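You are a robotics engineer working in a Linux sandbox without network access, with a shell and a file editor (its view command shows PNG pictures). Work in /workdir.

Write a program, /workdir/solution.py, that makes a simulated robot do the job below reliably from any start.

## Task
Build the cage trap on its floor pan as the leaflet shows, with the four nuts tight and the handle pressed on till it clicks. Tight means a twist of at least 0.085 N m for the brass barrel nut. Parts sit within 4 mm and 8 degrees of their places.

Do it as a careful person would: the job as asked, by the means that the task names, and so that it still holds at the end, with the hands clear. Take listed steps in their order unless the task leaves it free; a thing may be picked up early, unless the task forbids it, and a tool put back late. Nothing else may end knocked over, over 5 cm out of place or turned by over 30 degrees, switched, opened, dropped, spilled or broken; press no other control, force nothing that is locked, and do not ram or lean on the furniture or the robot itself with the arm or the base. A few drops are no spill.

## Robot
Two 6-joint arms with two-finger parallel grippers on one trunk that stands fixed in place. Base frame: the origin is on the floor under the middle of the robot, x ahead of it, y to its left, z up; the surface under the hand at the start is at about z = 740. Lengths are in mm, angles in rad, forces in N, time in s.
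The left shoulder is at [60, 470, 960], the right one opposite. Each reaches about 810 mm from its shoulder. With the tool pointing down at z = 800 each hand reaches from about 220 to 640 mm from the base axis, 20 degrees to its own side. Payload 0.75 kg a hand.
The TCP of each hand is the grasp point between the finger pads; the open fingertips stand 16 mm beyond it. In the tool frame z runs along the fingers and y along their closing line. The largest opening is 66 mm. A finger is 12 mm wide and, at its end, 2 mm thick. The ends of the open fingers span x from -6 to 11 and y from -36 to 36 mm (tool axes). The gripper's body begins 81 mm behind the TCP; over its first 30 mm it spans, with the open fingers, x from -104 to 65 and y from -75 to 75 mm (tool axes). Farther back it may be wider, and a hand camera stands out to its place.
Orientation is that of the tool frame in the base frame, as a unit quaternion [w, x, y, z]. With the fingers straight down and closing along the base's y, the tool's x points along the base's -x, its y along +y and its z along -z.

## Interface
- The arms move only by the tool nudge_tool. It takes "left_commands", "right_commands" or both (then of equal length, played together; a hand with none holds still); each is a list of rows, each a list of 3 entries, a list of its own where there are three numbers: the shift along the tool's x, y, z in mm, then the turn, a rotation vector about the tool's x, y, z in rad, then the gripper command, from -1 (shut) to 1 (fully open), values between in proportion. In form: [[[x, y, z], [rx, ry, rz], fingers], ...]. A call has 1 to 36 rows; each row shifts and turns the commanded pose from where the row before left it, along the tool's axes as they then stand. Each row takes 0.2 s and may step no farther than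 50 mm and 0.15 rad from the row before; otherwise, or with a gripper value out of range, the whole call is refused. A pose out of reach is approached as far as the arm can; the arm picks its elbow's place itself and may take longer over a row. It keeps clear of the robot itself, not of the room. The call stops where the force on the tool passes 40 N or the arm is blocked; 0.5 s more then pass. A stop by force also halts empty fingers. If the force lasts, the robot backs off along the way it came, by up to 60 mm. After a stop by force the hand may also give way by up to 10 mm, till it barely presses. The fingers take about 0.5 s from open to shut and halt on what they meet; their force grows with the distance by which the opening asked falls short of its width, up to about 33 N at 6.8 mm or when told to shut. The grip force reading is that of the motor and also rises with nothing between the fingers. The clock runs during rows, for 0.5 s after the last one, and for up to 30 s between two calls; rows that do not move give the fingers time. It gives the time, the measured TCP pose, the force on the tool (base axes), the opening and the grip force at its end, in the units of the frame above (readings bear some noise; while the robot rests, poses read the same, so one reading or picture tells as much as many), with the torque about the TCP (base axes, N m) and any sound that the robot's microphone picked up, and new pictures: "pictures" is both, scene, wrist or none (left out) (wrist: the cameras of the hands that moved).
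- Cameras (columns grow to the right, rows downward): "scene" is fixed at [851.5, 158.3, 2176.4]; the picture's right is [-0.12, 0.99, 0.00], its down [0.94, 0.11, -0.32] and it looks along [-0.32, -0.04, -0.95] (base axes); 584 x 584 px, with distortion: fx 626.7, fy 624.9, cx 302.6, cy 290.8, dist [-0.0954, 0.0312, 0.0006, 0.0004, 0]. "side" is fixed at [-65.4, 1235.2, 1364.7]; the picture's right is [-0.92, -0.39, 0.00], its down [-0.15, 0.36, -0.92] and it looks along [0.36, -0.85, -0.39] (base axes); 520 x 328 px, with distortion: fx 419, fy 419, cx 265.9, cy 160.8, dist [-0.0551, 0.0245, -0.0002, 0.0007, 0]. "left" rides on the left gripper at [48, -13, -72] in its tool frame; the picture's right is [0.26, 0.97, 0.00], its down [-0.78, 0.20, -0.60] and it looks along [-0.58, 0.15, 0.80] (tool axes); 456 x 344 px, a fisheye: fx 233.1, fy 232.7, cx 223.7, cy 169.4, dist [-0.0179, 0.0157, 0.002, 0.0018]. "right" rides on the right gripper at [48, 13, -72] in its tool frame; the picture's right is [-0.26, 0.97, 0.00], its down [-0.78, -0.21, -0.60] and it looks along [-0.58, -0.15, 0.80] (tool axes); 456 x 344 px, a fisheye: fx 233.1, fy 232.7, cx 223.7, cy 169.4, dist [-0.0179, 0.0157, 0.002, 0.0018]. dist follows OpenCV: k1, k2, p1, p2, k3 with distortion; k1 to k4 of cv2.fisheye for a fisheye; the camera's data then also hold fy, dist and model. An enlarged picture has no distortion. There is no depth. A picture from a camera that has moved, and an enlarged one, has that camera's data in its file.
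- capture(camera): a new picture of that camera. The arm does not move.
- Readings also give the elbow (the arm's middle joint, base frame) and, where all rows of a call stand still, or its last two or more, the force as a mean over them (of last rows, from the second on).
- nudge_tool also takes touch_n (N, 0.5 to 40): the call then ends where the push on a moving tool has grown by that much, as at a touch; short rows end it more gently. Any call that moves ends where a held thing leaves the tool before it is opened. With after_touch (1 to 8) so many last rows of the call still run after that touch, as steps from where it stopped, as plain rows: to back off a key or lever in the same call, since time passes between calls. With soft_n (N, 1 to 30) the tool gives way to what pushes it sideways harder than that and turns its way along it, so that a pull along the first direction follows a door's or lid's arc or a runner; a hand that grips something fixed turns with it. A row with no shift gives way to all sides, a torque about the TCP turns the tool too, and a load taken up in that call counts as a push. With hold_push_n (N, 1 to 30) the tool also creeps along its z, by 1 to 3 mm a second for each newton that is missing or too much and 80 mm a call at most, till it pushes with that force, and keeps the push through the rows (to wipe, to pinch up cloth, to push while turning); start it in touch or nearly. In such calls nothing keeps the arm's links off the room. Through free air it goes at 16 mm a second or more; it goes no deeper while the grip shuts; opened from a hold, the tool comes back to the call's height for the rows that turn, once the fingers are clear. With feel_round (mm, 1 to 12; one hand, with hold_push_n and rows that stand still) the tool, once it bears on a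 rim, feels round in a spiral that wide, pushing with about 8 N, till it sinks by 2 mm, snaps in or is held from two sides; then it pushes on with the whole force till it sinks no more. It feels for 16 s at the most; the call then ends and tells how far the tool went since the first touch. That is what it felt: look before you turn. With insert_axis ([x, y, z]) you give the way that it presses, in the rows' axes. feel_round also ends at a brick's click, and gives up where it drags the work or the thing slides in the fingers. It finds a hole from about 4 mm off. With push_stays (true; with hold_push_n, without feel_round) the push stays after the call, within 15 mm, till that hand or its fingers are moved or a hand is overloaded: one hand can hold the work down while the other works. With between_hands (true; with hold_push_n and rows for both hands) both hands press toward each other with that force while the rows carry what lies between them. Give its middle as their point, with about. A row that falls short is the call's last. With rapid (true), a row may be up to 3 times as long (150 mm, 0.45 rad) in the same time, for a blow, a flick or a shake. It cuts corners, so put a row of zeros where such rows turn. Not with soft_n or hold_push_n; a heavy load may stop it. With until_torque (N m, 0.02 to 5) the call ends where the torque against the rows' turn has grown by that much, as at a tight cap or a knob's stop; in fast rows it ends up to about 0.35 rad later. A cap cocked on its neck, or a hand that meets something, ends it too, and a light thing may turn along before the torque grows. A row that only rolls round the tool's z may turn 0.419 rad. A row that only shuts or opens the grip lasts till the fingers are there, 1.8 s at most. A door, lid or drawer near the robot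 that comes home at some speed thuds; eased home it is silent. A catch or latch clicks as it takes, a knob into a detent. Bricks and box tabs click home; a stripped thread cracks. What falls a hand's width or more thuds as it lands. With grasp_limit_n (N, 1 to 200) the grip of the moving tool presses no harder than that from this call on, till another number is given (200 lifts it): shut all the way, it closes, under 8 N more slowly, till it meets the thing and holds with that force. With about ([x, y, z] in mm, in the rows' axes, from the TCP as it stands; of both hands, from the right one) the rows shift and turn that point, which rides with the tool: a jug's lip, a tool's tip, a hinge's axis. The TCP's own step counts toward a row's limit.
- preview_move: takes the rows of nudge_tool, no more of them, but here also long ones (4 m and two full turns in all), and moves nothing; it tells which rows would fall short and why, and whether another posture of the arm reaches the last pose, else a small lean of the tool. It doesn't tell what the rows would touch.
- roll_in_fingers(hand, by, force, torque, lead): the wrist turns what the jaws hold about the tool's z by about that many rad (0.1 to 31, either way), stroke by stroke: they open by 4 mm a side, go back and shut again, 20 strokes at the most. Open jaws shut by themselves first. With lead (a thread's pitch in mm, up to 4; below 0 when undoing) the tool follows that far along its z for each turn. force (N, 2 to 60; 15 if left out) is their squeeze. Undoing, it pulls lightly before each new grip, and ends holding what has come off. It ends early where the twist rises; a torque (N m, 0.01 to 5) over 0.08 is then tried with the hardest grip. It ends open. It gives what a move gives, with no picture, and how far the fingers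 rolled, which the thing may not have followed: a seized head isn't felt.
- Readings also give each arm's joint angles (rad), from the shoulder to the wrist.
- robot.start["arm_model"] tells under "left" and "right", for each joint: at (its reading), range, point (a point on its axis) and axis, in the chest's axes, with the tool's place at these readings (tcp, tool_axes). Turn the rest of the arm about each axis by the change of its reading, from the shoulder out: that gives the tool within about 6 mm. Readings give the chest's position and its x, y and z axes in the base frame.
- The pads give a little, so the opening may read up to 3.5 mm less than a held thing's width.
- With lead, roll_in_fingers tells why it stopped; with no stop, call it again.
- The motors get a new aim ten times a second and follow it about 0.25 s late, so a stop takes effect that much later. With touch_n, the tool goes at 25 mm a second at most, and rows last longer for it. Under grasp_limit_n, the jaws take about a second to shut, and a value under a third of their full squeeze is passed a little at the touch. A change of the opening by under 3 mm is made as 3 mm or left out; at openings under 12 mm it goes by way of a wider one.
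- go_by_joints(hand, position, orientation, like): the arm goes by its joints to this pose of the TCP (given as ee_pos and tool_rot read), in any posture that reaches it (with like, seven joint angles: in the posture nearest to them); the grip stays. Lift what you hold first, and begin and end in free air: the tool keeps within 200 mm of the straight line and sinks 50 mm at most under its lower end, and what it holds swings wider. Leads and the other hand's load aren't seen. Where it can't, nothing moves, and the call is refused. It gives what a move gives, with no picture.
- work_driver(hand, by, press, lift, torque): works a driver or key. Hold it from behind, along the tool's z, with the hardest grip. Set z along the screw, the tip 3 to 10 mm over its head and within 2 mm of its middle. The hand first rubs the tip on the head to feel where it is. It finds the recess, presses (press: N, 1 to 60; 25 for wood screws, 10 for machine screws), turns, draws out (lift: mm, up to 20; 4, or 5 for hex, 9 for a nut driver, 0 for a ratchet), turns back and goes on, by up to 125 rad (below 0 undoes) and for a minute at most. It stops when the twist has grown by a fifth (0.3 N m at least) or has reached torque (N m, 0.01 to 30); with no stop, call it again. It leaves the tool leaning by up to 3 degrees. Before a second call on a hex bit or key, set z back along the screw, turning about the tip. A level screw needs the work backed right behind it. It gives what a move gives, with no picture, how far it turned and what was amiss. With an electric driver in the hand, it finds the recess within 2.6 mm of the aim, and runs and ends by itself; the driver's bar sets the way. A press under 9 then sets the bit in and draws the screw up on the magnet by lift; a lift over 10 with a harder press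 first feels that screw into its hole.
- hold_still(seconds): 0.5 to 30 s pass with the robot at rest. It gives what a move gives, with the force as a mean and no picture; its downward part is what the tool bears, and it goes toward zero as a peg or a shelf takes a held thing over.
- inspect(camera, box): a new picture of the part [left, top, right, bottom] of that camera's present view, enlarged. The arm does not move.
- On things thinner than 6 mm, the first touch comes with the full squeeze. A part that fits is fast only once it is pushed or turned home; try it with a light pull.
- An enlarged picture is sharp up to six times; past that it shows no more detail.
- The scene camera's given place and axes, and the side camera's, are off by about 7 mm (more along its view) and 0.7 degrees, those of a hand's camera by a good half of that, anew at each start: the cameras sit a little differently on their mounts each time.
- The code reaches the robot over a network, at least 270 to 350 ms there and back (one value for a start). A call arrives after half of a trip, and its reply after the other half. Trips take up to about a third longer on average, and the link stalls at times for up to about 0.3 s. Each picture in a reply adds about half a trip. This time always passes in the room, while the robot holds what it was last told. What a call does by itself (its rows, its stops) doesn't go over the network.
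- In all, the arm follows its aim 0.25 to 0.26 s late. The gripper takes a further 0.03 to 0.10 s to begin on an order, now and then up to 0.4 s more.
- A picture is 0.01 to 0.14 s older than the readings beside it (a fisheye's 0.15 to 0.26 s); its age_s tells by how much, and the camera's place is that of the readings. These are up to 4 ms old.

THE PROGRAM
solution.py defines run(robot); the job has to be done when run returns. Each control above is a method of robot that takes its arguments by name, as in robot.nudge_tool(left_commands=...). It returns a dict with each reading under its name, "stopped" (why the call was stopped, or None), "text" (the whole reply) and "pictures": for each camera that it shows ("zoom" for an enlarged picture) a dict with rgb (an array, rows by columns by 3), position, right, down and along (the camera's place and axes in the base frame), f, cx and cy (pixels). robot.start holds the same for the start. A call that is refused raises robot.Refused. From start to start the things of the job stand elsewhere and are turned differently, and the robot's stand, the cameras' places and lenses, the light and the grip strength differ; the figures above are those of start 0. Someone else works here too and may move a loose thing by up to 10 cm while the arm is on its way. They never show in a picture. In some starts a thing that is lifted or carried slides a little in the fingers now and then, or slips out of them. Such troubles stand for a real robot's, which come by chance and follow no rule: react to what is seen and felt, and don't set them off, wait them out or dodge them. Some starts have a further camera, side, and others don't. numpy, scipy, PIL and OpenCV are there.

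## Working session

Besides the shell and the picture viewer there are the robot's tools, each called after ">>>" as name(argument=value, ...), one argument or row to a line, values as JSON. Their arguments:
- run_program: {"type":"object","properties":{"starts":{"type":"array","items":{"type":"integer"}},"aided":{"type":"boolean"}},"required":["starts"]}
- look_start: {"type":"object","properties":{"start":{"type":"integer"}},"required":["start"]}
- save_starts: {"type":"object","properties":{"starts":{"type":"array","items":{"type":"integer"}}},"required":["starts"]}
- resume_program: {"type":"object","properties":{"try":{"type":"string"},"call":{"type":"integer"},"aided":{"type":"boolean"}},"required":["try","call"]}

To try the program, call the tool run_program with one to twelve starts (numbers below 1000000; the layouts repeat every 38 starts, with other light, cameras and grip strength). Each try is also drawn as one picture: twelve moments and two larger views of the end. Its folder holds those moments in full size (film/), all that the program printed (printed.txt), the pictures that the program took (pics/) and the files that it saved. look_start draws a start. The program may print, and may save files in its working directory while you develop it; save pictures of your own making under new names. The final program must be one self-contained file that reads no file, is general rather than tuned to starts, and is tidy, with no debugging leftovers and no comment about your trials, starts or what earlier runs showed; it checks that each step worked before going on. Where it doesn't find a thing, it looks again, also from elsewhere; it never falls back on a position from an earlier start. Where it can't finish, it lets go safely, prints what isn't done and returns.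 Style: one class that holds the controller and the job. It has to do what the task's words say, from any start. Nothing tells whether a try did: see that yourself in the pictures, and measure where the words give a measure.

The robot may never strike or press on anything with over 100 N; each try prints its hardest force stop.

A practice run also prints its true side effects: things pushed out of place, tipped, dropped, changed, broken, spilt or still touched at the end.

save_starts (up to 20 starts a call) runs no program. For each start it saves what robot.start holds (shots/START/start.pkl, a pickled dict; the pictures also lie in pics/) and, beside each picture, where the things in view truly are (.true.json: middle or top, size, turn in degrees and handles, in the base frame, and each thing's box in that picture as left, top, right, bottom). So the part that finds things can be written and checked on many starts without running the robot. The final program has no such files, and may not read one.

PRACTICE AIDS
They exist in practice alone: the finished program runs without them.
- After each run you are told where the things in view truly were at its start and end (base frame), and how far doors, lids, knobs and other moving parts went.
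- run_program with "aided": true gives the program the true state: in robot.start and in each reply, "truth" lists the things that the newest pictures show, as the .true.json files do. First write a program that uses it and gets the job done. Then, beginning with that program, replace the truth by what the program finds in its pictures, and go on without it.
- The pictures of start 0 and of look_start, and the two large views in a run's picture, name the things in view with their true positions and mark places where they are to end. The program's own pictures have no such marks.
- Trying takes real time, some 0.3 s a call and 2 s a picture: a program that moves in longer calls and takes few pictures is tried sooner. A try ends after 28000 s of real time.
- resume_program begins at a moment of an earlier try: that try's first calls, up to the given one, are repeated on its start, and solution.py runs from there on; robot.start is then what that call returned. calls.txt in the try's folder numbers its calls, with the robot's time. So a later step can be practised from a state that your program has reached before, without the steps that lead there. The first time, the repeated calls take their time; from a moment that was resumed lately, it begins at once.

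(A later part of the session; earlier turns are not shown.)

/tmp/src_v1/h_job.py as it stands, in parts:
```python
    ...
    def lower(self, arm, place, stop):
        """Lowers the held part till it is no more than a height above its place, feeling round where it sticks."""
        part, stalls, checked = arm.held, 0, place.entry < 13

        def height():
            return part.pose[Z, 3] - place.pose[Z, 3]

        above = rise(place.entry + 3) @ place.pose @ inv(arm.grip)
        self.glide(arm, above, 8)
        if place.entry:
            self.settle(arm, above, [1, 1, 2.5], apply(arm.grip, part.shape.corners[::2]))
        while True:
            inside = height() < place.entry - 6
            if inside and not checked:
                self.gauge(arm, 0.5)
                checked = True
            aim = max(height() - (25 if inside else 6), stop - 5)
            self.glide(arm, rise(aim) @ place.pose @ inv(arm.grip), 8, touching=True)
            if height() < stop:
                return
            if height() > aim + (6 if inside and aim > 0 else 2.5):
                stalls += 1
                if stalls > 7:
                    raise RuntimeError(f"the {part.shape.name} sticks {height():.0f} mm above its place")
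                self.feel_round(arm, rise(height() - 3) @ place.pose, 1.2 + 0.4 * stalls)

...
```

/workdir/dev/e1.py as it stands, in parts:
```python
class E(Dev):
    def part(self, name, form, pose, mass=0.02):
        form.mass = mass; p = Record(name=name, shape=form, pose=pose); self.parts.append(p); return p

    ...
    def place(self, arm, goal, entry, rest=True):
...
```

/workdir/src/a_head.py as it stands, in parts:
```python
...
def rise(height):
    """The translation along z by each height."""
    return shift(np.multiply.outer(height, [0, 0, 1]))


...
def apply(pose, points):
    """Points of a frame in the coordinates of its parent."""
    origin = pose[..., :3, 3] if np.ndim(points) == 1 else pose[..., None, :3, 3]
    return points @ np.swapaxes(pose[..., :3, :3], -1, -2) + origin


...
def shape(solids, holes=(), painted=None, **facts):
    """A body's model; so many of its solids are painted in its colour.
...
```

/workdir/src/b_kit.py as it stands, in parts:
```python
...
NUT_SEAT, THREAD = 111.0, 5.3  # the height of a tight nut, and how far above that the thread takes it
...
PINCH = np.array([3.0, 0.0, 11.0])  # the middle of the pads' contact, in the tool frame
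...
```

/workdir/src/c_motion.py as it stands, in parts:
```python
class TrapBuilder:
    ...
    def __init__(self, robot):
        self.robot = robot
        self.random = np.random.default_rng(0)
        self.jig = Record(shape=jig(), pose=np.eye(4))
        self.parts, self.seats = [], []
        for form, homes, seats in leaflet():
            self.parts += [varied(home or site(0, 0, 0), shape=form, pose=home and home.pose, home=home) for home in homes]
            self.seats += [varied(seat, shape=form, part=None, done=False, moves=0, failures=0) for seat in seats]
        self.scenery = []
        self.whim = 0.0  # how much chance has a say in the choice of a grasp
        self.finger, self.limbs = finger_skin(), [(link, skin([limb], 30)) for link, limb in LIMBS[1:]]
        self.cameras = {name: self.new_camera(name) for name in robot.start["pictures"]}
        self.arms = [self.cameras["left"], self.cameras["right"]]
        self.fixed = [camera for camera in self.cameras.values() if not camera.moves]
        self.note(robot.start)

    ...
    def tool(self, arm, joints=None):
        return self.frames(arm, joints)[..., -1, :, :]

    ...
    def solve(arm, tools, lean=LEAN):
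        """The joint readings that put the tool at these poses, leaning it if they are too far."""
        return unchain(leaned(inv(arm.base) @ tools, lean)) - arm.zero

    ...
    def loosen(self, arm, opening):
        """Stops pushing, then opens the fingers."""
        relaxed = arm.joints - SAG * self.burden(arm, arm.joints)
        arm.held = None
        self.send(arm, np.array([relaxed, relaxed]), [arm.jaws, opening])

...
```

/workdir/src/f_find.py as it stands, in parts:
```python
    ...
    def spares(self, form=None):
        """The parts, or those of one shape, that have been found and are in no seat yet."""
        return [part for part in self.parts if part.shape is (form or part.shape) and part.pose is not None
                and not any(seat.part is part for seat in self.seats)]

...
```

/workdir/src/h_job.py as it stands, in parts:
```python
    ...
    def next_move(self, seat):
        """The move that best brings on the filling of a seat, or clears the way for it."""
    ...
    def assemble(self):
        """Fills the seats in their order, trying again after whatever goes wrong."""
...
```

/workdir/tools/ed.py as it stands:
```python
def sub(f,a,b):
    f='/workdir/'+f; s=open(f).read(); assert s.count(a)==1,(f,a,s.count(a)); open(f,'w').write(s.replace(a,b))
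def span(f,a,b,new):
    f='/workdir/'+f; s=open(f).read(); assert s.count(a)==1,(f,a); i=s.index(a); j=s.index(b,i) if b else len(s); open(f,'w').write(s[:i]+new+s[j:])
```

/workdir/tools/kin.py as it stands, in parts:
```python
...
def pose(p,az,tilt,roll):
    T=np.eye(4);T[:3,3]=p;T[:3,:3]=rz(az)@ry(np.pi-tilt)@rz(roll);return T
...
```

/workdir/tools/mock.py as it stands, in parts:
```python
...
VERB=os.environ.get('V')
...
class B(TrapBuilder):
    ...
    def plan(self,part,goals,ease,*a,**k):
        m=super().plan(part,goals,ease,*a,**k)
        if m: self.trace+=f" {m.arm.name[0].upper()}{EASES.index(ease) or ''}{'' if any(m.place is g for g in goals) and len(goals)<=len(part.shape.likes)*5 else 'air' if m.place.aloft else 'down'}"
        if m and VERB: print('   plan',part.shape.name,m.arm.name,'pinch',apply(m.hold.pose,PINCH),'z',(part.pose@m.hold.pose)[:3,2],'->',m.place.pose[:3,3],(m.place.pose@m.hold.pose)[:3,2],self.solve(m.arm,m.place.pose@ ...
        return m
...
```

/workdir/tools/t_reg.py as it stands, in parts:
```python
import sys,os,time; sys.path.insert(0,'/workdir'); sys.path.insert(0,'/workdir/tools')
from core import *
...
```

```bash
cd /workdir && cat src/h_job.py
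```

```text
    # ------------------------------------------------------------ handling

    def make_way(self, arm, postures):
        """Parks the other arm if it is idle and near these postures."""
        other = self.other(arm)
        if not other.held and self.clearance(arm, postures, self.arm_solids(other), WIDE, limit=21).min() < 20:
            self.park(other)

    def take(self, arm, part, hold):
        """Looks at a part from close by, then shuts the fingers on it."""
        giver, solids, expected = self.holder(part), self.kit_solids(part) + self.scenery, part.pose @ hold.pose
        play = next((play for play in PLAYS if self.fits(arm, part.shape, part, hold, play, solids)), min(PLAYS))
        postures = self.solve(arm, self.stations(expected, 0))
        self.make_way(arm, postures)
        self.travel(arm, postures[0], hold.width + play)
        prior = spread(2, 0.04) if giver or part.entry else self.resting_prior(part.pose)
        if (giver or not self.observe(part, [arm], prior)) and not self.observe(part, self.fixed + self.arms, prior):
            if not giver:
                part.pose, part.entry = None, 0
            raise RuntimeError(f"the {part.shape.name} is not where it was")
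        goal = part.pose @ hold.pose
        if not is_near(expected, goal, 10, 0.15):
            if giver:
                giver.grip = inv(self.tool(giver)) @ part.pose
            raise RuntimeError(f"the {part.shape.name} has shifted")
        self.glide(arm, goal @ rise(-25))
        self.glide(arm, goal, 10)
        self.settle(arm, goal, 1.6)
        self.shut(arm, hold.width, part.shape.squeeze)
        # The pads centre and square the part; it keeps only its offset in their plane.
        offset = between(shift(PINCH), inv(self.tool(arm)) @ goal @ shift(PINCH)) * [1, 0, 1, 0, 1, 0]
        arm.held, arm.grip, arm.width = part, motion(offset, PINCH) @ inv(hold.pose), hold.width

    def gauge(self, arm):
        """Measures how the held part sits in the fingers."""
        part, tool = arm.held, self.tool(arm)
        axes = np.kron(np.eye(2), tool[:3, :3])
        prior = axes @ spread([1.5, 0.5, 1.5], [0.008, 0.04, 0.012]) @ axes.T
        if not any(self.observe(part, cameras, prior, apply(tool, PINCH)) for cameras in (self.arms, self.arms + self.fixed)):
            raise RuntimeError(f"the {part.shape.name} is not to be seen in the {arm.name} hand")
        arm.grip = inv(self.tool(arm)) @ part.pose

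    def feel_round(self, arm, goal, radius):
        """Circles and twists the held part a little round a pose, so that it finds its way in."""
        time = np.linspace(0, 1, 14)[1:]
        angle = self.random.uniform(0, 2 * np.pi) + 13 * time
        twist = np.sin(0.6 * angle) / max(abs(arm.held.shape.corners[:, :2]).max(), 30)
        steps = radius * np.sqrt(abs(np.sin(np.pi * time)))[:, None] * np.c_[
            np.cos(angle), np.sin(angle), np.zeros((len(time), 3)), twist]
        self.follow(arm, self.solve(arm, motion(steps, goal[:3, 3]) @ goal @ inv(arm.grip)), touching=True)

    def offer(self, arm, place):
        """Brings the held part to its entry; a panel's corners go on into their grooves, one after the other."""
        form, entry = arm.held.shape, rise(place.entry) @ place.pose
        poses = [rise(3) @ entry]
        if form.slotted:
            across, first, second = np.transpose([(-2.5, 4, 14), (-2.5, -0.5, 9.5), (-2.5, -5, 5), (0, -5.5, 4.5),
                                                  (2, -6, 4), (2, -6.5, 0), (2, -7, -3.5), (1, -8, -7), (0, -9, -9)])
            poses = (entry @ shift(np.c_[across, 0 * across, (first + second) / 2])
                     @ turn(Y, (second - first) / np.ptp(form.corners[:, X])))
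        tools = poses @ inv(arm.grip)
        self.glide(arm, tools[0], 8)
        if place.entry:
            self.settle(arm, tools[0], np.array([1, 1, 2.5]) + 0.5 * form.slotted, apply(arm.grip, form.corners[::2]))
        if form.slotted:
            self.follow(arm, self.solve(arm, tools[1:]), touching=True)

    def lower(self, arm, place):
        """Lowers the held part into its place, feeling round where it sticks."""
        part, stalls, checked = arm.held, 0, place.entry < 13

        def height():
            return part.pose[Z, 3] - place.pose[Z, 3]

        def check():
            self.gauge(arm)
            if not is_near(rise(height()) @ place.pose, part.pose, 3.5 + 8 * (height() > place.entry - 6), 0.1 + part.shape.lean):
                raise RuntimeError(f"the {part.shape.name} has missed its way in")

        while height() > 2.2:
            inside = height() < place.entry - 6
            if inside and not checked:
                check()
                checked = True
            aim = max(height() - (15 if inside else 6), 0 if place.drop else -2.8)
            self.glide(arm, rise(aim) @ place.pose @ inv(arm.grip), 8, touching=True)
            if height() > max(aim + (5 if inside and aim > 0 else 2.8), 2.2):
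                stalls += 1
                if stalls > 7:
                    raise RuntimeError(f"the {part.shape.name} sticks {height():.0f} mm above its place")
                check()
                self.feel_round(arm, rise(max(height() - 3, aim)) @ place.pose, 1.2 + 0.4 * stalls)

    def put(self, arm, place):
        """Puts the held part into a place, lets go and checks that it is there."""
        part, entered = arm.held, self.is_entered(arm.held, place)
        postures = self.solve(arm, self.stations(place.pose @ inv(arm.grip), self.lift(place)))
        self.make_way(arm, postures)
        if not entered:
            self.travel(arm, postures[-1])
        self.watch(self.other(arm), apply(part.pose, part.shape.paint), self.tool(arm)[:3, Y], keep_off=postures[:3:2])
        self.gauge(arm)
        try:
            if entered:
                self.glide(arm, rise(part.pose[Z, 3] - place.pose[Z, 3]) @ place.pose @ inv(arm.grip), touching=True)
            else:
                self.offer(arm, place)
            self.lower(arm, place)
            if place.seat and part.shape.name == "handle":
                self.press(arm, place)
        except RuntimeError:
            if arm.held:
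                self.follow(arm, arm.joints[None], touching=True)
                self.glide(arm, rise(place.pose[Z, 3] + self.lift(place) - part.pose[Z, 3]) @ self.tool(arm), touching=True)
            raise
        self.loosen(arm, arm.width + 10)
        part.pose, part.entry = rise(-place.drop) @ place.pose, place.entry + place.drop
        self.back_off(arm)
        if not self.observe(part, self.arms, spread([1, 1, 1 + place.drop / 8], 0.015)):
            raise RuntimeError(f"the {part.shape.name} is not to be seen where it was put")
        if place.seat:
            if not is_near(rise(-place.drop) @ place.pose, part.pose, *SEATED):
                raise RuntimeError(f"the {part.shape.name} does not sit as it should")
            place.seat.part = part

    @staticmethod
    def is_entered(part, place):
        """Whether a part is already on the rod or in the grooves that lead to a place."""
        offset = between(place.pose, part.pose)
        return (norm(offset[:2]) < 2.5 and offset[Z] < place.entry - 8
                and norm(part.pose[:3, Z] - place.pose[:3, Z]) < 0.04)

    def press(self, arm, place):
        """Pushes the held part straight down, harder and harder, till it clicks."""
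        for force in (8, 14, 20, 26, 32):
            if "click" in self.reply["text"]:
                return
            posture = self.solve(arm, rise(arm.held.pose[Z, 3] - place.pose[Z, 3]) @ place.pose @ inv(arm.grip))
            torque = gravity_torque(posture, -force / 9.81)
            push = np.clip(5 * (torque - gravity_torque(posture, 0)), -1, 1)
            self.send(arm, np.linspace(arm.command, posture - SAG * torque - push * STICTION, 4)[1:])
        if "click" not in self.reply["text"]:
            raise RuntimeError(f"the {arm.held.shape.name} has not clicked")

    def carry(self, move):
        """Makes a planned move: takes the part up if need be, then puts it down or hands it over."""
        part, arm = move.part, move.arm
        if not arm.held:
            self.take(arm, part, move.hold)
            self.glide(arm, rise(5 if self.is_entered(part, move.place) else self.lift(part)) @ self.tool(arm), touching=True)
            part.entry = 0
        if move.place.aloft:
            posture = self.solve(arm, move.place.pose @ inv(arm.grip))
            self.make_way(arm, posture)
            self.travel(arm, posture)
            self.take(self.other(arm), part, move.next_hold)
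            self.loosen(arm, arm.width + 14)
            self.back_off(arm)
        else:
            self.put(arm, move.place)

    # ------------------------------------------------------------ nuts

    def best_stroke(self, seat):
        """The arm, the grasp and the angles of the clockwise stroke round a nut that turns it fastest."""
        solids, strokes = self.kit_solids() + self.scenery, []
        for arm, hold in itertools.product(self.arms, grasps(14, [(0, 0, 10.5)], [0], 60, depth=1)):
            angles = -np.arange(0, 4 * np.pi, 0.4 / (1 + 2.5 * abs(hold.pose[X, Z])))
            postures = self.solve(arm, seat @ turn(Z, angles) @ hold.pose, 0)
            free = (self.leeway(postures) > 0.08) & (abs(np.diff(postures, axis=0, prepend=9)).max(1) < 0.6)
            if free.any():
                free[free] = self.clearance(arm, postures[free], solids, 26, limit=1) > 0
            for is_free, run in itertools.groupby(range(len(free)), free.__getitem__):
                if is_free and (span := np.ptp(run := angles[list(run)])) > 0.8:
                    strokes.append((span / (len(run) + 9), arm, hold, run))
        if not strokes:
            raise RuntimeError("no hand can turn the nut")
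        return max(strokes, key=lambda stroke: stroke[0])[1:]

    def wring(self, arm, tools):
        """Turns a nut through these tool poses with the hardest grip, and tells whether it has resisted.

        A tight nut shows in the twist about its axis, and in the jaws riding up and down on its knurls.
        """
        self.settle(arm, tools[0], 1.3)
        self.shut(arm, 14, 200)
        twists, openings = [], []
        for tool in tools[1:]:
            self.follow(arm, self.solve(arm, tool)[None], touching=True)
            force, torque = (self.reply[arm.name + key] for key in ("_ft_force", "_wrist_torque"))
            twists.append((torque - np.cross(tool[:3, :3] @ PINCH, force))[Z])
            openings.append(arm.opening)
        self.follow(arm, self.solve(arm, tools[-2::-1]), 26, waits=(1, 0))
        return max(twists) > TIGHT and np.ptp(openings) > 0.35 and min(openings) > 11

    def tighten(self, part, rod):
        """Runs a nut down its rod in strokes with a light grip, then turns it tight."""
        seat = shift([*rod, NUT_SEAT])
        arm, hold, angles = self.best_stroke(seat)
        tools, span = seat @ turn(Z, angles) @ hold.pose, np.ptp(angles)
        postures = self.solve(arm, tools[::2])

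        def measure():
            self.observe(part, self.arms, spread([0.4, 0.4, 1.5], 0.01))
            return apply(part.pose, part.shape.middle)[Z] - part.shape.middle[Z] - NUT_SEAT

        self.make_way(arm, postures)
        self.travel(arm, self.solve(arm, rise(30) @ tools[0]), 26)
        self.watch(self.other(arm), apply(rise(12) @ part.pose, part.shape.corners), np.zeros(3), elevations=(0.1, 0.45),
                   keep_off=postures)
        self.glide(arm, rise(height := measure()) @ tools[0], 10)
        tight = False
        for _ in range(14):
            self.settle(arm, rise(max(height, 0)) @ tools[0], 2)
            for _ in range(int(np.ceil(np.clip(2 * np.pi * height / PITCH, 2, 9) / span))):
                heights = np.maximum(height + (angles - angles[0]) * PITCH / (2 * np.pi), 0)
                stroke, height = self.solve(arm, rise(heights - 0.5) @ tools), heights[-1]
                self.follow(arm, stroke[1:], 0, touching=True, waits=(1, 0), grasp_limit_n=8)
                self.follow(arm, stroke[-2::-1], 26, waits=(1, 0))
            height = measure()
            if tight := height < 0.8 and self.wring(arm, seat @ turn(Z, angles[0] - np.linspace(0, 0.8, 8)) @ hold.pose):
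                break
        self.glide(arm, rise(30) @ self.tool(arm))
        if not tight:
            raise RuntimeError("the nut does not get tight")

    # ------------------------------------------------------------ the job

    def prepare(self):
        self.find_jig()
        for arm in self.arms:
            self.calibrate(arm)
            self.park(arm)
        self.survey(self.fixed[:1] + self.arms)

    def is_cut_off(self, part):
        """Whether the trap, once built, would keep the hands from a loose part."""
        if part.home or distance([TRAP], part.pose[None, :3, 3], 150.0)[0] > 140:
            return False
        seat, scenery = next(seat for seat in self.seats[::-1] if seat.shape is part.shape), self.scenery
        self.scenery = scenery + [TRAP]
        move = self.plan(part, self.goals(seat))
        self.scenery = scenery
        return not move or move.cost > 5

    def next_move(self, seat):
        """The move that best brings on the filling of a seat, or clears the way for it."""
        spares = self.spares(seat.shape)
        in_the_way = [arm.held for arm in self.arms if arm.held and arm.held.shape is not seat.shape]
        if seat.shape.name == "corner post" and len(spares) == len(RODS) and seat.moves < 8:
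            in_the_way += [part for part in self.spares() if not self.holder(part) and self.is_cut_off(part)]
        held = [part for part in spares if self.holder(part)]
        move = None if held else next(filter(None, map(self.plan_aside, in_the_way)), None)
        if not move:
            detour = -10 if held and seat.failures % 3 == 2 and seat.just_failed else 3 + 2 * seat.moves
            moves = filter(None, (self.plan(part, self.goals(seat), detour) for part in held or spares))
            move = min(moves, key=lambda move: move.cost - 9 * self.is_entered(move.part, seat), default=None)
        move = move or next(filter(None, map(self.plan_aside, held or spares)), None)
        if not move:
            raise RuntimeError(f"there is no way to bring the {seat.shape.name} to its place")
        return move

    def advance(self, seat):
        """Takes the next step toward having a seat's part fast in it."""
        if not seat.part:
            self.seek(seat.shape)
            self.carry(self.next_move(seat))
            return
        if seat.shape.name == "nut":
            self.tighten(seat.part, seat.pose[:2, 3])
        seat.done = True

    def recover(self):
        """Takes stock after a failed step: what is no longer in a hand has to be sought anew."""
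        for arm in self.arms:
            if arm.held and arm.opening < max(arm.width - 6, 0.9):
                arm.held.pose = None
                self.loosen(arm, WIDE)
            elif arm.held:
                arm.held.pose = self.tool(arm) @ arm.grip

    def assemble(self):
        """Fills the seats in their order, trying again after whatever goes wrong."""
        while seat := next((seat for seat in self.seats if not seat.done), None):
            if seat.failures > 6 or seat.moves > 16:
                raise RuntimeError(f"the {seat.shape.name} does not get to its place")
            self.whim = 0.5 * seat.failures
            try:
                self.advance(seat)
                seat.moves, seat.just_failed = seat.moves + 1, False
            except RuntimeError as error:
                print(f"Trying again, since {error}.")
                seat.failures, seat.just_failed = seat.failures + 1, True
                self.recover()

    def build(self):
        try:
            self.prepare()
            self.assemble()
        except (RuntimeError, self.robot.Refused) as error:
            print(f"Stopped, since {error}. Not done: {', '.join(seat.shape.name for seat in self.seats if not seat.done)}.")
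        for arm in self.arms:
            self.park(arm)


def run(robot):
    TrapBuilder(robot).build()
```

```bash
cd /workdir && cat tools/mock.py tools/t_plan.py dev/harness.py dev/job.py tools/build.py tools/ed.py
```

```text
"""Kinematic mock: planner, routing and reach on given layouts (no physics, no pictures)."""
from off import *
import time,traceback,os
VERB=os.environ.get('V')
class Robot:
    class Refused(Exception): pass
    def __init__(s):
        s.q={'left':np.array([.8,-.25,1.85,0,1.5,0]),'right':np.array([-.8,-.25,1.85,0,1.5,0])}; s.cmd={k:chain(v)[-1] for k,v in s.q.items()}; s.open={'left':66,'right':66}; s.t=0; s.n=0; s.width=0; s.pics=0
        s.start=s.reply(); s.start['pictures']={k:dict(position=[0,0,0],right=[1,0,0],down=[0,1,0],along=[0,0,1]) for k in('scene','left','right')}
    def reply(s):
        r=dict(stopped=None,text='click',t=s.t)
        for k,q in s.q.items():
            sd=1 if k=='left' else -1; T=shift([60,470*sd,960])@chain(q)[-1]
            r[k+'_ee_pos']=T[:3,3]; r[k+'_tool_rot']=np.roll(Rotation.from_matrix(T[:3,:3]).as_quat(),1); r[k+'_joint angles']=np.insert(q*[-sd,1,1,-sd,1,-sd],2,0); r[k+'_opening']=s.open[k]
            r[k+'_ft_force']=r[k+'_wrist_torque']=[0,0,0]; r[k+'_finger_force']=30
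        return r
    def nudge_tool(s,left_commands=None,right_commands=None,rapid=False,**kw):
        for k,rows in(('left',left_commands),('right',right_commands)):
            for d,w,g in rows or []:
                assert norm(d)<=50*(1+2*rapid) and norm(w)<=.15*(1+2*rapid) and abs(g)<=1 and len(rows)<=36,(d,w,g)
                s.cmd[k]=s.cmd[k]@motion(np.r_[d,w]); c=unchain(s.cmd[k]); tq=gravity_torque(c,0.02); c=c+SAG*tq; f=STICTION+STICTION_GAIN*abs(tq)
                assert abs(c-s.q[k]).max()<1.0,(c,s.q[k])
                s.q[k]=np.clip(s.q[k],c-f,c+f); o=max((g+1)*33,s.width-1) if g>-1 or s.open[k]>s.width else s.open[k]
                if g==-1 and 'grasp_limit_n' not in kw: o=s.open[k]
                s.t+=.2+.4*(o!=s.open[k] and not any(d)); s.open[k]=o
        s.t+=.85; s.n+=1; return s.reply()
class B(TrapBuilder):
    def observe(self,part,cams,*a): self.robot.pics+=len(cams); self.robot.t+=.5*len(cams); return True
    def shut(self,arm,width,sq): self.robot.width=width; super().shut(arm,width,sq)
    def survey(self,c): raise RuntimeError('survey')
    def plan(self,part,goals,ease,*a,**k):
        m=super().plan(part,goals,ease,*a,**k)
        if m: self.trace+=f" {m.arm.name[0].upper()}{EASES.index(ease) or ''}{'' if any(m.place is g for g in goals) and len(goals)<=len(part.shape.likes)*5 else 'air' if m.place.aloft else 'down'}"
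        if m and VERB: print('   plan',part.shape.name,m.arm.name,'pinch',apply(m.hold.pose,PINCH),'z',(part.pose@m.hold.pose)[:3,2],'->',m.place.pose[:3,3],(m.place.pose@m.hold.pose)[:3,2],self.solve(m.arm,m.place.pose@m.hold.pose))
        return m
    def tighten(self,part):
        part.pose=rise(-THREAD)@part.pose; super().tighten(part)
    def best_stroke(self,seat):
        r=super().best_stroke(seat); self.trace+=f" ({r[0].name[0]}{r[2]:.1f})"; return r
def loose_for(s,b,rng):
    L=pickle.load(open('/workdir/v/loose2.pkl','rb'))
    if s in (1,2,4,7,10,14,16,19): return L[s]
    out=[]
    if s<20:
        for t in truth(s):
            for n in('nut','bait cup'):
                if t['name'].endswith(n): out.append((n,shift([*t['kit'][:2],float(ground(t['kit']))])))
    return out
def trial(s,off=None):
    rng=np.random.default_rng(s); r=Robot(); b=B(r); dx,dy=off or OFF[s%20]; to_kit=shift([-470.-dx,-60-dy,-758]); b.scenery=ROOM+placed(to_kit,STAND); b.trace=''
    st=load('/workdir/runs/014_start1/state/*cal.pkl')
    for a,o in zip(b.arms,st.arms):
        a.base=to_kit@a.nominal_base@motion(rng.normal(0,[6,6,6,.005,.005,.005])); a.zero=rng.normal(0,[.015,.008,.01,.045,.03,.05]); a.mount=o.nominal_mount
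    L=loose_for(s,b,rng)
    for p in b.parts:
        k=next((k for k,(n,_) in enumerate(L) if n==p.shape.name),None)
        if p.pose is None and k is not None: p.pose=L.pop(k)[1]
    for p in b.parts:
        while p.pose is None:
            far=rng.random()<.2 and p.shape.name!='nut'
            xy=[rng.uniform(85,150),rng.uniform(-150,150)] if far else [rng.uniform(-225,-30),rng.uniform(-430,60)]
            rests=p.shape.rests; edge=ground(np.array(xy))<0
            R=turn(Z,rng.uniform(0,7))@(np.eye(4) if not edge or rng.random()<.4 else turn(Y,rng.choice([-1,1])*np.pi/2) if p.shape.name!='bait cup' else np.eye(4))
            T=shift([*xy,0])@R@shift(-p.shape.paint.mean(0)); P=apply(T,p.shape.skin)
            if len(set(ground(apply(T,p.shape.paint))))>1: continue
            T=rise((ground(P)-P[:,2]).max())@T
            if apply(T,p.shape.skin)[:,2].min()<ground(np.array(xy))+1 and distance(b.kit_solids()[1:]+ROOM[1:],apply(T,p.shape.skin)).min()>14: p.pose=T
    t0=time.time(); ok=True
    for a in b.arms: b.note(r.reply()); a.command=a.joints; b.park(a)
    for form,_,seats in b.steps:
        b.trace+=' |'+form.name.split()[-1][:4]
        for seat in seats:
            try: b.install(form,seat); b.trace+=','
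            except RuntimeError as e:
                ok=False; b.trace+=f' FAIL[{e}]'
                if VERB: traceback.print_exc()
                p=next((a.held for a in b.arms if a.held),None) or b.spares(form)[0]; p.pose=seat.pose; p.done=True
                for a in b.arms: a.held=None; b.loosen(a,66)
    print(s,(dx,dy),'OK' if ok else 'FAILED',f'sim {r.t:.0f} calls {r.n} pics {r.pics} cpu {time.time()-t0:.0f}',b.trace,flush=True)
if __name__=='__main__':
    for a in sys.argv[1:]:
        v=[int(x) for x in a.split(',')]; trial(v[0],v[1:] or None)
from mock import *
def setup(s,upto,off=None):
    rng=np.random.default_rng(s); r=Robot(); b=B(r); dx,dy=off or OFF[s%20]; to_kit=shift([-470.-dx,-60-dy,-758]); b.scenery=ROOM+placed(to_kit,STAND); b.trace=''
    st=load('/workdir/runs/014_start1/state/*cal.pkl')
    for a,o in zip(b.arms,st.arms):
        a.base=to_kit@a.nominal_base; a.mount=o.nominal_mount
    for form,_,seats in b.steps:
        if form.name==upto: return b,form,seats
        for seat,p in zip(seats,[p for p in b.parts if p.shape is form]): p.pose=seat.pose; p.done=True
def why(b,arm,part,place,hold,play):
    solids=b.kit_solids(part)+b.scenery+placed(place.pose,part.shape.solids)
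    q=b.solve(arm,b.stations(place.pose@hold.pose,b.lift(place)))
    pts,g=b.hand_points(hold.width+play)
    out=[]
    for qq in q:
        P=apply(b.tool(arm,qq),pts); d=distance(solids,P)-g; k=d.argmin(); out.append((round(d[k],1),pts[k],P[k]))
    return min(out,key=lambda o:o[0]), b.clearance(arm,q,solids,hold.width+play,limit=1)
if __name__=='__main__':
  for name in ('treadle','bait cup','shutter'):
    b,form,seats=setup(0,name); part=next(p for p in b.parts if p.shape is form)
    for pl in ([part] if part.pose is not None else [])+[seats[0]]:
      e=b.efforts(form,[pl],form.grasps,0.15)
      for a,_,g in ranked(e)[:3]:
        print(name,pl is part,a,g,e[a,0,g],why(b,b.arms[a],part,pl,form.grasps[g],10))
import os, pickle, time, traceback, sys
np.set_printoptions(precision=2, suppress=True, linewidth=200)
START = int(os.getcwd().rsplit('start', 1)[1].split('_')[0]) if 'start' in os.getcwd() else -1


class Proxy:
    def __init__(self, robot):
        self._r = robot; self.start = robot.start; self.Refused = robot.Refused; self.n = 0; self.t = 0; self.truth = robot.start.get('truth')
        self.f = open('replies.txt', 'w')

    def __getattr__(self, k):
        def call(**kw):
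            r = getattr(self._r, k)(**kw); self.n += 1; self.t = r.get('t', self.t)
            if r.get('truth'): self.truth = r['truth']
            extra = [l for l in r['text'].split('\n') if l and not l.startswith(('left_', 'right_', 't:', 'chest', 'truth'))]
            self.f.write(f"{self.n} {k} t={self.t} {' | '.join(extra)[:600]}\n"); self.f.flush()
            if 'ound' in r['text'] and k != 'inspect': log('SOUND', [l for l in extra if 'ound' in l])
            return r
        return call


LOG = open('log.txt', 'w'); T0 = time.time(); PX = None
def log(*a):
    print(f"[{PX.n if PX else 0} t{PX.t if PX else 0:.0f} w{time.time()-T0:.0f}]", *[round(float(x), 2) if isinstance(x, (float, np.floating)) else x for x in a], file=LOG, flush=True)


class Dev(TrapBuilder):
    shot = 0

    def __init__(self, robot):
        global PX
        PX = Proxy(robot)
        super().__init__(PX)

    def draw(self, views, form, pose, solids, tag, before=None):
        ims = []
        state = self.random.bit_generator.state
        for v in views:
            im = np.ascontiguousarray(v.image[:, :, ::-1].astype(np.uint8))
            if form is not None:
                for p, col in ((before, (255, 255, 0)), (pose, (0, 0, 255))):
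                    if p is not None:
                        for u, w in self.outline(v, form, p, solids).pixels: cv2.circle(im, (int(u * 16), int(w * 16)), 10, col, -1, cv2.LINE_AA, 4)
            cv2.putText(im, f'{PX.n} {tag} {v.camera.name}', (3, 12), 0, .45, (0, 255, 255), 1)
            ims.append(cv2.resize(im, (456 * im.shape[1] // im.shape[0], 456), interpolation=cv2.INTER_AREA))
        self.random.bit_generator.state = state
        os.makedirs('dbg', exist_ok=True); Dev.shot += 1
        if ims: cv2.imwrite(f'dbg/{PX.n:04d}_{Dev.shot:03d}_{tag.split()[0]}.jpg', np.hstack(ims), [1, 88])

    def register(self, views):
        p0 = views[0].pose; ok = super().register(views); f = self.lastfit
        log('register', views[0].camera.name, ok, 'match', f.match, f.count, 'step', f.step * [1, 1, 1, 1e3, 1e3, 1e3], 'moved', between(p0, views[0].pose) * [1, 1, 1, 1e3, 1e3, 1e3])
        self.draw(views, self.jig.shape, np.eye(4), self.kit_solids(self.jig), 'reg %.2f' % f.match)
        return ok

    def save(self, tag):
        d = {k: v for k, v in vars(self).items() if k not in ('robot', 'lastfit', 'prevfit', 'lastviews')}
        d['reply'] = {k: v for k, v in self.reply.items() if k != 'pictures'}
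        os.makedirs('state', exist_ok=True); pickle.dump(d, open(f'state/{PX.n:04d}_{tag}.pkl', 'wb')); log('saved', tag)

    def load(self, path):
        vars(self).update(pickle.load(open(path, 'rb')))
        old = self.steps; self.steps = leaflet(); forms = {f.name: f for f, _, _ in self.steps}
        for p in self.parts: p.shape = forms[p.shape.name]
        self.jig.shape = jig(); self.note(self.robot.start)

    def true(self, part):
        """True centre (kit frame) of the nearest like thing."""
        if not PX.truth: return None
        if not hasattr(self, 'origin'):
            o = shift([60, 470, 960])[:3, 3] - self.arms[0].base[:3, 3]
            self.origin = np.r_[np.round((o[:2] - [470, 60]) / 50) * 50 + [470, 60], 758]
        c = [np.array(t.get('centre', t.get('top'))) - self.origin for t in PX.truth if part.shape.name.split()[-1] in t['name']]
        m = apply(part.pose, part.shape.middle)
        return min(c, key=lambda v: norm(v - m)) if c else None

    def force(self, arm):
        return np.array(self.reply[arm.name + '_ft_force']), np.array(self.reply[arm.name + '_wrist_torque'])

    def pictures(self, *a, **k):
        self.lastviews = super().pictures(*a, **k); return self.lastviews

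    def align(self, *a, **k):
        self.prevfit = getattr(self, 'lastfit', None); self.lastfit = super().align(*a, **k); return self.lastfit

    def observe(self, part, cameras, *a, **k):
        p0 = part.pose; ok = super().observe(part, cameras, *a, **k); who = sys._getframe(1).f_code.co_name
        log('observe', who, part.shape.name, ok, 'match', self.prevfit.match, self.lastfit.match, self.lastfit.count, 'step', between(p0 @ shift(part.shape.middle), part.pose @ shift(part.shape.middle)) * MM,
            'at', apply(part.pose, part.shape.middle), 'true', self.true(part))
        self.draw(self.lastviews, part.shape, part.pose, self.kit_solids(part), f'{who} {part.shape.name} {self.prevfit.match:.2f} {self.lastfit.match:.2f}')
        return ok

    def survey(self, cameras):
        super().survey(cameras)
        for p in self.parts:
            if not p.home and not p.done: log('  part', p.shape.name, None if p.pose is None else (p.pose[:3, 3], p.pose[:3, 2]))

    def next_move(self, parts, goals, *a, **k):
        t = time.process_time(); m = super().next_move(parts, goals, *a, **k)
        log('PLAN', m.part.shape.name, m.arm.name, 'pinch', apply(m.hold.pose, PINCH), 'z', (m.part.pose @ m.hold.pose)[:3, 2], '->', 'air' if m.place.aloft else '', m.place.pose[:3, 3],
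            (m.place.pose @ m.hold.pose)[:3, 2], 'q', self.solve(m.arm, m.place.pose @ m.hold.pose), 'cpu', time.process_time() - t)
        return m

    def follow(self, arm, postures, *a, **k):
        super().follow(arm, postures, *a, **k)
        who = '<'.join(f.name for f in traceback.extract_stack()[-2:-6:-1] if f.name not in ('install', 'carry', 'run', 'build'))
        P = shift(PINCH); miss = between(self.tool(arm, postures[-1]) @ P, self.tool(arm) @ P) * MM
        log('   ', arm.name[0], who, len(postures), 'at', apply(self.tool(arm), PINCH), 'miss', miss.round(1), 'F', *self.force(arm), 'o', arm.opening,
            *(('part', arm.held.pose[:3, 3]) if arm.held else ()))

    def shut(self, arm, *a, **k):
        try: super().shut(arm, *a, **k)
        finally: log('shut', arm.name, a, arm.opening, self.reply[arm.name + '_finger_force'], 'F', *self.force(arm))

    def recover(self, *a):
        log('RECOVER', traceback.format_exc().split('\n')[-2]); super().recover(*a)

    def install(self, form, seat):
        if any(p.done and p.shape is form and norm(p.pose[:3, 3] - seat.pose[:3, 3]) < 30 for p in self.parts): return
        log('=====', form.name, seat.pose[:3, 3]); super().install(form, seat); self.save(form.name.split()[-1])


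MM = np.array([1, 1, 1, 1e3, 1e3, 1e3])
def run(robot):
    b = Dev(robot)
    try:
        b.build()
    except Exception:
        log(traceback.format_exc()); print(traceback.format_exc()[-300:])
    log('END')
import glob,sys,os
os.chdir('/workdir')
src=''.join(open(f).read() for f in sorted(glob.glob('src/[a-z]_*.py')))
open('core.py','w').write(src)
if len(sys.argv)>1:
    if sys.argv[1]=='final': open('solution.py','w').write(src)
    else: open('solution.py','w').write(src+'\n\n'+open('dev/harness.py').read()+'\n\n'+open(f'dev/{sys.argv[2]}.py').read())
def sub(f,a,b):
    f='/workdir/'+f; s=open(f).read(); assert s.count(a)==1,(f,a,s.count(a)); open(f,'w').write(s.replace(a,b))
def span(f,a,b,new):
    f='/workdir/'+f; s=open(f).read(); assert s.count(a)==1,(f,a); i=s.index(a); j=s.index(b,i) if b else len(s); open(f,'w').write(s[:i]+new+s[j:])
```

```bash
cd /workdir && cat tools/off.py && cat > /tmp/e.py <<'EOF'
import sys; sys.path.insert(0,'/workdir/tools')
from ed import *
sub('src/c_motion.py',"part=None, done=False, moves=0, failures=0)","part=None, done=False, moves=0, failures=0, just_failed=False)")
sub('src/h_job.py',"np.cross(tool[:3, :3] @ PINCH, force))[Z]","np.cross(tool[:3, :3] @ PINCH, force) / 1000)[Z]")
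span('tools/mock.py',"    def plan(self,part,goals,ease","def loose_for",'''    def next_move(self,seat):
        if seat is not getattr(self,'cur',None):
            self.trace+=', ' if getattr(self,'cur',None) and self.cur.shape is seat.shape else ' |'+seat.shape.name.split()[-1][:4]; self.cur=seat
        t=time.process_time(); m=super().next_move(seat); self.tplan+=time.process_time()-t; part=m.part
        self.trace+=f" {m.arm.name[0].upper()}{'' if m.place.seat else 'air' if m.place.aloft else 'down'}{m.place.drop or ''}"+('' if part.shape is seat.shape else f'[{part.shape.name}]')
        if VERB: print('   plan',part.shape.name,m.arm.name,'cost %.1f'%m.cost,'cpu %.1f'%(time.process_time()-t),'pinch',apply(m.hold.pose,PINCH),'z',(part.pose@m.hold.pose)[:3,2],'->',m.place.pose[:3,3],(m.place.pose@m.hold.pose)[:3,2],self.solve(m.arm,m.place.pose@m.hold.pose))
        return m
    def route(self,*a,**k):
        t=time.process_time(); r=super().route(*a,**k); self.troute+=time.process_time()-t; return r
    tplan=troute=0
    def tighten(self,part,rod):
        part.pose=rise(NUT_SEAT+8-apply(part.pose,part.shape.middle)[2])@part.pose; super().tighten(part,rod)
    def wring(self,*a): super().wring(*a); return True
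    def best_stroke(self,seat):
        r=super().best_stroke(seat); self.trace+=f" ({r[0].name[0]}{np.ptp(r[2]):.1f}/{np.degrees(np.arccos(-r[1].pose[2,2])):.0f})"; return r
    def recover(self):
        self.trace+=f' ERR[{sys.exc_info()[1]}]'
        if VERB: traceback.print_exc()
        if os.environ.get('DUMP'):
            tb=sys.exc_info()[2]
            while tb.tb_next: tb=tb.tb_next
            pickle.dump((self,dict(tb.tb_frame.f_locals)),open(os.environ['DUMP'],'wb')); sys.exit()
        super().recover()
''')
span('tools/mock.py',"    for form,_,seats in b.steps:","if __name__",'''    while True:
        try: b.assemble(); break
        except RuntimeError as e:
            ok=False; b.trace+=f' FAIL[{e}]'; seat=next(s for s in b.seats if not s.done)
            p=seat.part or next((a.held for a in b.arms if a.held),None) or b.spares(seat.shape)[0]; p.pose=seat.pose; seat.part=p; seat.done=True
            for a in b.arms: a.held=None; b.loosen(a,66)
    print(s,(dx,dy),'OK' if ok else 'FAILED',f'sim {r.t:.0f} calls {r.n} pics {r.pics} cpu {time.time()-t0:.0f} plan {b.tplan:.0f} route {b.troute:.0f}',b.trace,flush=True)
''')
EOF
python3 /tmp/e.py && python3 tools/build.py && cd tools && time OMP_NUM_THREADS=1 V=1 python3 mock.py 0 2>&1 | tail -50
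```

```text
import sys,pickle,glob,json
sys.path.insert(0,'/workdir')
import core
from core import *
np.set_printoptions(precision=2,suppress=True,linewidth=200)
OFF={0:(0,0),1:(50,50),2:(100,-150),3:(50,-150),4:(0,50),5:(100,-100),6:(50,0),7:(0,-50),8:(0,-50),9:(50,-100),10:(50,-100),11:(50,0),12:(150,0),13:(100,-50),14:(50,-50),15:(0,0),16:(50,-50),17:(50,-50),18:(100,0),19:(50,-150)}
SURV=[1,2,3,4,5,7,10,12,14,16,18,19]
def truth(s):
    o=np.array([470+OFF[s][0],60+OFF[s][1],758.])
    return [dict(t,kit=np.array(t['centre'])-o) for t in json.load(open(f'/workdir/shots/{s}/pics/000_scene.true.json'))['things']]
def load(path,cls=None):
    cls=cls or TrapBuilder
    b=cls.__new__(cls); vars(b).update(pickle.load(open(glob.glob(path)[0],'rb')))
    for v in getattr(b,'V',[]): v.image=v.image.astype(np.float32)
    return b
  File "/workdir/core.py", line 1442, in carry
    self.take(arm, part, move.hold)
    ~~~~~~~~~^^^^^^^^^^^^^^^^^^^^^^
  File "/workdir/core.py", line 1307, in take
    self.make_way(arm, postures)
    ~~~~~~~~~~~~~^^^^^^^^^^^^^^^
  File "/workdir/core.py", line 1300, in make_way
    self.park(other)
    ~~~~~~~~~^^^^^^^
  File "/workdir/core.py", line 733, in park
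    self.travel(arm, self.lookout(arm), None if arm.held else WIDE)
    ~~~~~~~~~~~^^^^^^^^^^^^^^^^^^^^^^^^^^^^^^^^^^^^^^^^^^^^^^^^^^^^
  File "/workdir/core.py", line 719, in travel
    raise RuntimeError(f"the {arm.name} arm has no free way")
RuntimeError: the right arm has no free way
   plan treadle left cost 1.5 cpu 0.0 pinch [-7.  41.  12.5] z [-0.  0. -1.] -> [ 0.  -7.5  3. ] [-0.  0. -1.] [-0.78  0.9   1.08  0.05  1.18  2.39]
   plan bait cup left cost 0.6 cpu 0.2 pinch [ 0.  0. 19.] z [ 0.07 -0.11 -0.99] -> [ 0. 82.  3.] [ 0.13  0.   -0.99] [-0.73  0.74  1.37  0.16  0.95 -0.76]
   plan bait guard left cost 1.0 cpu 0.0 pinch [23.65  0.   46.  ] z [-0.26  0.   -0.97] -> [ 0. 52.  3.] [ 0.26 -0.   -0.97] [-0.85  0.64  1.48  0.31  0.88  2.16]
   plan handle left cost 1.5 cpu 0.5 pinch [ 0.  0. 22.] z [-0.25 -0.56 -0.79] -> [-155.3   -47.41    0.  ] [ 0.6  -0.09 -0.79] [-1.31  0.69  1.63  0.99  0.77 -1.83]
   plan corner post right cost 5.6 cpu 2.5 pinch [ 3.  0. 50.] z [ 0.  0. -1.] -> [-120.71 -133.74    0.  ] [ 0. -0. -1.] [ 0.91  0.64  1.4  -0.06  1.12  2.08]
   plan corner post left cost 0.8 cpu 1.8 pinch [ 3.  0. 90.] z [ 0.1  -0.24 -0.97] -> [ 52. 110.   3.] [ 0.26  0.   -0.97] [-0.66  0.65  1.3   0.24  1.01 -0.72]
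Trying again, since the right arm has no free way.
   plan corner post left cost 0.8 cpu 1.9 pinch [ 3.  0. 50.] z [ 0.14 -0.35 -0.92] -> [ 52. 110.   3.] [ 0.38 -0.   -0.92] [-0.69  0.66  1.46  0.41  0.76 -0.9 ]
Trying again, since the right arm has no free way.
   plan corner post left cost 1.1 cpu 1.8 pinch [ 3.  0. 90.] z [ 0.19 -0.46 -0.87] -> [ 52. 110.   3.] [ 0.5   0.   -0.87] [-0.72  0.55  1.55  0.58  0.71 -1.05]
Trying again, since the right arm has no free way.
   plan corner post left cost 1.0 cpu 1.8 pinch [ 3.  0. 90.] z [ 0.14 -0.35 -0.92] -> [ 52. 110.   3.] [ 0.38 -0.   -0.92] [-0.69  0.59  1.43  0.38  0.85 -0.85]
Trying again, since the right arm has no free way.
   plan corner post left cost 1.1 cpu 1.9 pinch [ 3.  0. 50.] z [ 0.1  -0.24 -0.97] -> [ 52. 110.   3.] [ 0.26  0.   -0.97] [-0.66  0.71  1.33  0.25  0.92 -0.74]
Trying again, since the right arm has no free way.
   plan corner post left cost 1.1 cpu 1.9 pinch [ 3.  0. 50.] z [ 0.14 -0.35 -0.92] -> [ 52. 110.   3.] [ 0.38 -0.   -0.92] [-0.69  0.66  1.46  0.41  0.76 -0.9 ]
Trying again, since the right arm has no free way.
   plan corner post left cost 1.8 cpu 1.9 pinch [ 3.  0. 90.] z [ 0.14 -0.35 -0.92] -> [ 52. 110.   3.] [ 0.38 -0.   -0.92] [-0.69  0.59  1.43  0.38  0.85 -0.85]
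Trying again, since the right arm has no free way.
   plan corner post right cost 1.1 cpu 0.1 pinch [ 3.  0. 50.] z [-0.   -0.5  -0.87] -> [  52. -110.    3.] [ 0.    0.5  -0.87] [0.58 0.95 0.9  0.45 1.06 1.93]
   plan corner post right cost 3.6 cpu 0.9 pinch [ 3.  0. 90.] z [ 0.  0. -1.] -> [-174.21 -102.49    0.  ] [ 0.  0. -1.] [ 1.04  0.6   1.33 -0.06  1.23 -0.46]
   plan corner post left cost 0.6 cpu 0.0 pinch [ 3.  0. 90.] z [-0.01 -0.13 -0.99] -> [-52. 110.   3.] [ 0.   -0.13 -0.99] [-0.67  0.47  1.6  -0.07  1.01  0.98]
   plan corner post right cost 0.7 cpu 0.0 pinch [ 3.  0. 50.] z [-0.   -0.26 -0.97] -> [ -52. -110.    3.] [ 0.26 -0.   -0.97] [ 0.93  0.76  1.2  -0.3   1.06 -2.12]
   plan long panel left cost 0.9 cpu 0.1 pinch [ 0.  0. 84.] z [-0.   -0.5  -0.87] -> [52.  0.  7.] [-0.   -0.5  -0.87] [-0.6   0.84  1.03 -0.46  1.05 -1.94]
   plan long panel left cost 0.5 cpu 0.0 pinch [ 0.  0. 84.] z [-0.   -0.13 -0.99] -> [-52.   0.   7.] [-0.   -0.13 -0.99] [-0.84  0.7   1.19 -0.04  1.17  0.78]
   plan end panel left cost 0.5 cpu 0.0 pinch [ 0.  0. 84.] z [ 0.  0. -1.] -> [  0. 110.   7.] [ 0.  0. -1.] [-0.65  0.64  1.29  0.05  1.23 -0.63]
   plan roof right cost 1.5 cpu 0.0 pinch [ 0.  7. 13.] z [ 0.    0.71 -0.71] -> [  0.   0. 108.] [ 0.    0.71 -0.71] [ 0.74  0.95  0.76  0.63  0.97 -1.12]
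   plan nut left cost 0.5 cpu 0.9 pinch [ 0.  0. 10.] z [ 0.11  0.07 -0.99] -> [ 52.  110.  116.3] [ 0.11 -0.07 -0.99] [-0.6   0.67  1.14  0.06  1.23 -0.06]
   plan nut right cost 0.7 cpu 0.1 pinch [ 0.  0. 10.] z [-0.33  0.19 -0.92] -> [  52.  -110.   116.3] [ 0.27  0.27 -0.92] [ 0.71  0.81  0.87 -0.03  1.09 -0.1 ]
   plan nut right cost 1.6 cpu 0.1 pinch [ 0.  0. 10.] z [ 0.4  -0.69 -0.61] -> [-52.  110.  116.3] [ 0.4   0.69 -0.61] [ 1.04  0.96  0.79 -0.05  0.48 -0.03]
   plan nut right cost 0.5 cpu 0.0 pinch [ 0.  0. 10.] z [-0.   -0.13 -0.99] -> [ -52.  -110.   116.3] [ 0.09  0.09 -0.99] [ 0.84  0.7   1.02 -0.07  1.3   0.05]
   plan handle left cost 1.3 cpu 0.0 pinch [ 0.  0. 22.] z [ 0.26 -0.04 -0.97] -> [  0.  20. 134.] [-0.   -0.26 -0.97] [-0.7   0.65  1.08 -0.16  1.27 -2.2 ]
   plan lever right cost 2.2 cpu 0.0 pinch [ 0.   0.  12.5] z [ 0.03  0.61 -0.79] -> [  0. -52. 111.] [ 0.    0.61 -0.79] [0.68 0.8  1.01 0.55 0.99 1.98]
   plan shutter left cost 2.5 cpu 0.0 pinch [-11.   0. 122.] z [ 0.79 -0.   -0.61] -> [   0. -110.    7.] [ 0.79 -0.   -0.61] [-1.18  0.94  0.9   1.02  1.1   1.6 ]
0 (0, 0) FAILED sim 834 calls 367 pics 136 cpu 28 plan 18 route 7  |trea L |cup L |guar L |post Ldown[handle] Rdown L ERR[the right arm has no free way] L ERR[the right arm has no free way] L ERR[the right arm has no free way] L ERR[the right arm has no free way] L ERR[the right arm has no free way] L ERR[the right arm has no free way] L ERR[the right arm has no free way] FAIL[the corner post does not get to its place],  R,  Rdown L,  R |pane L,  L |pane L |roof R |nut L (l5.2/0),  R (r2.0/30),  R (l5.2/0),  R (r5.2/0) |hand L6.0 |leve R |shut L
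real	0m28.206s
user	0m27.772s
sys	0m0.344s
```

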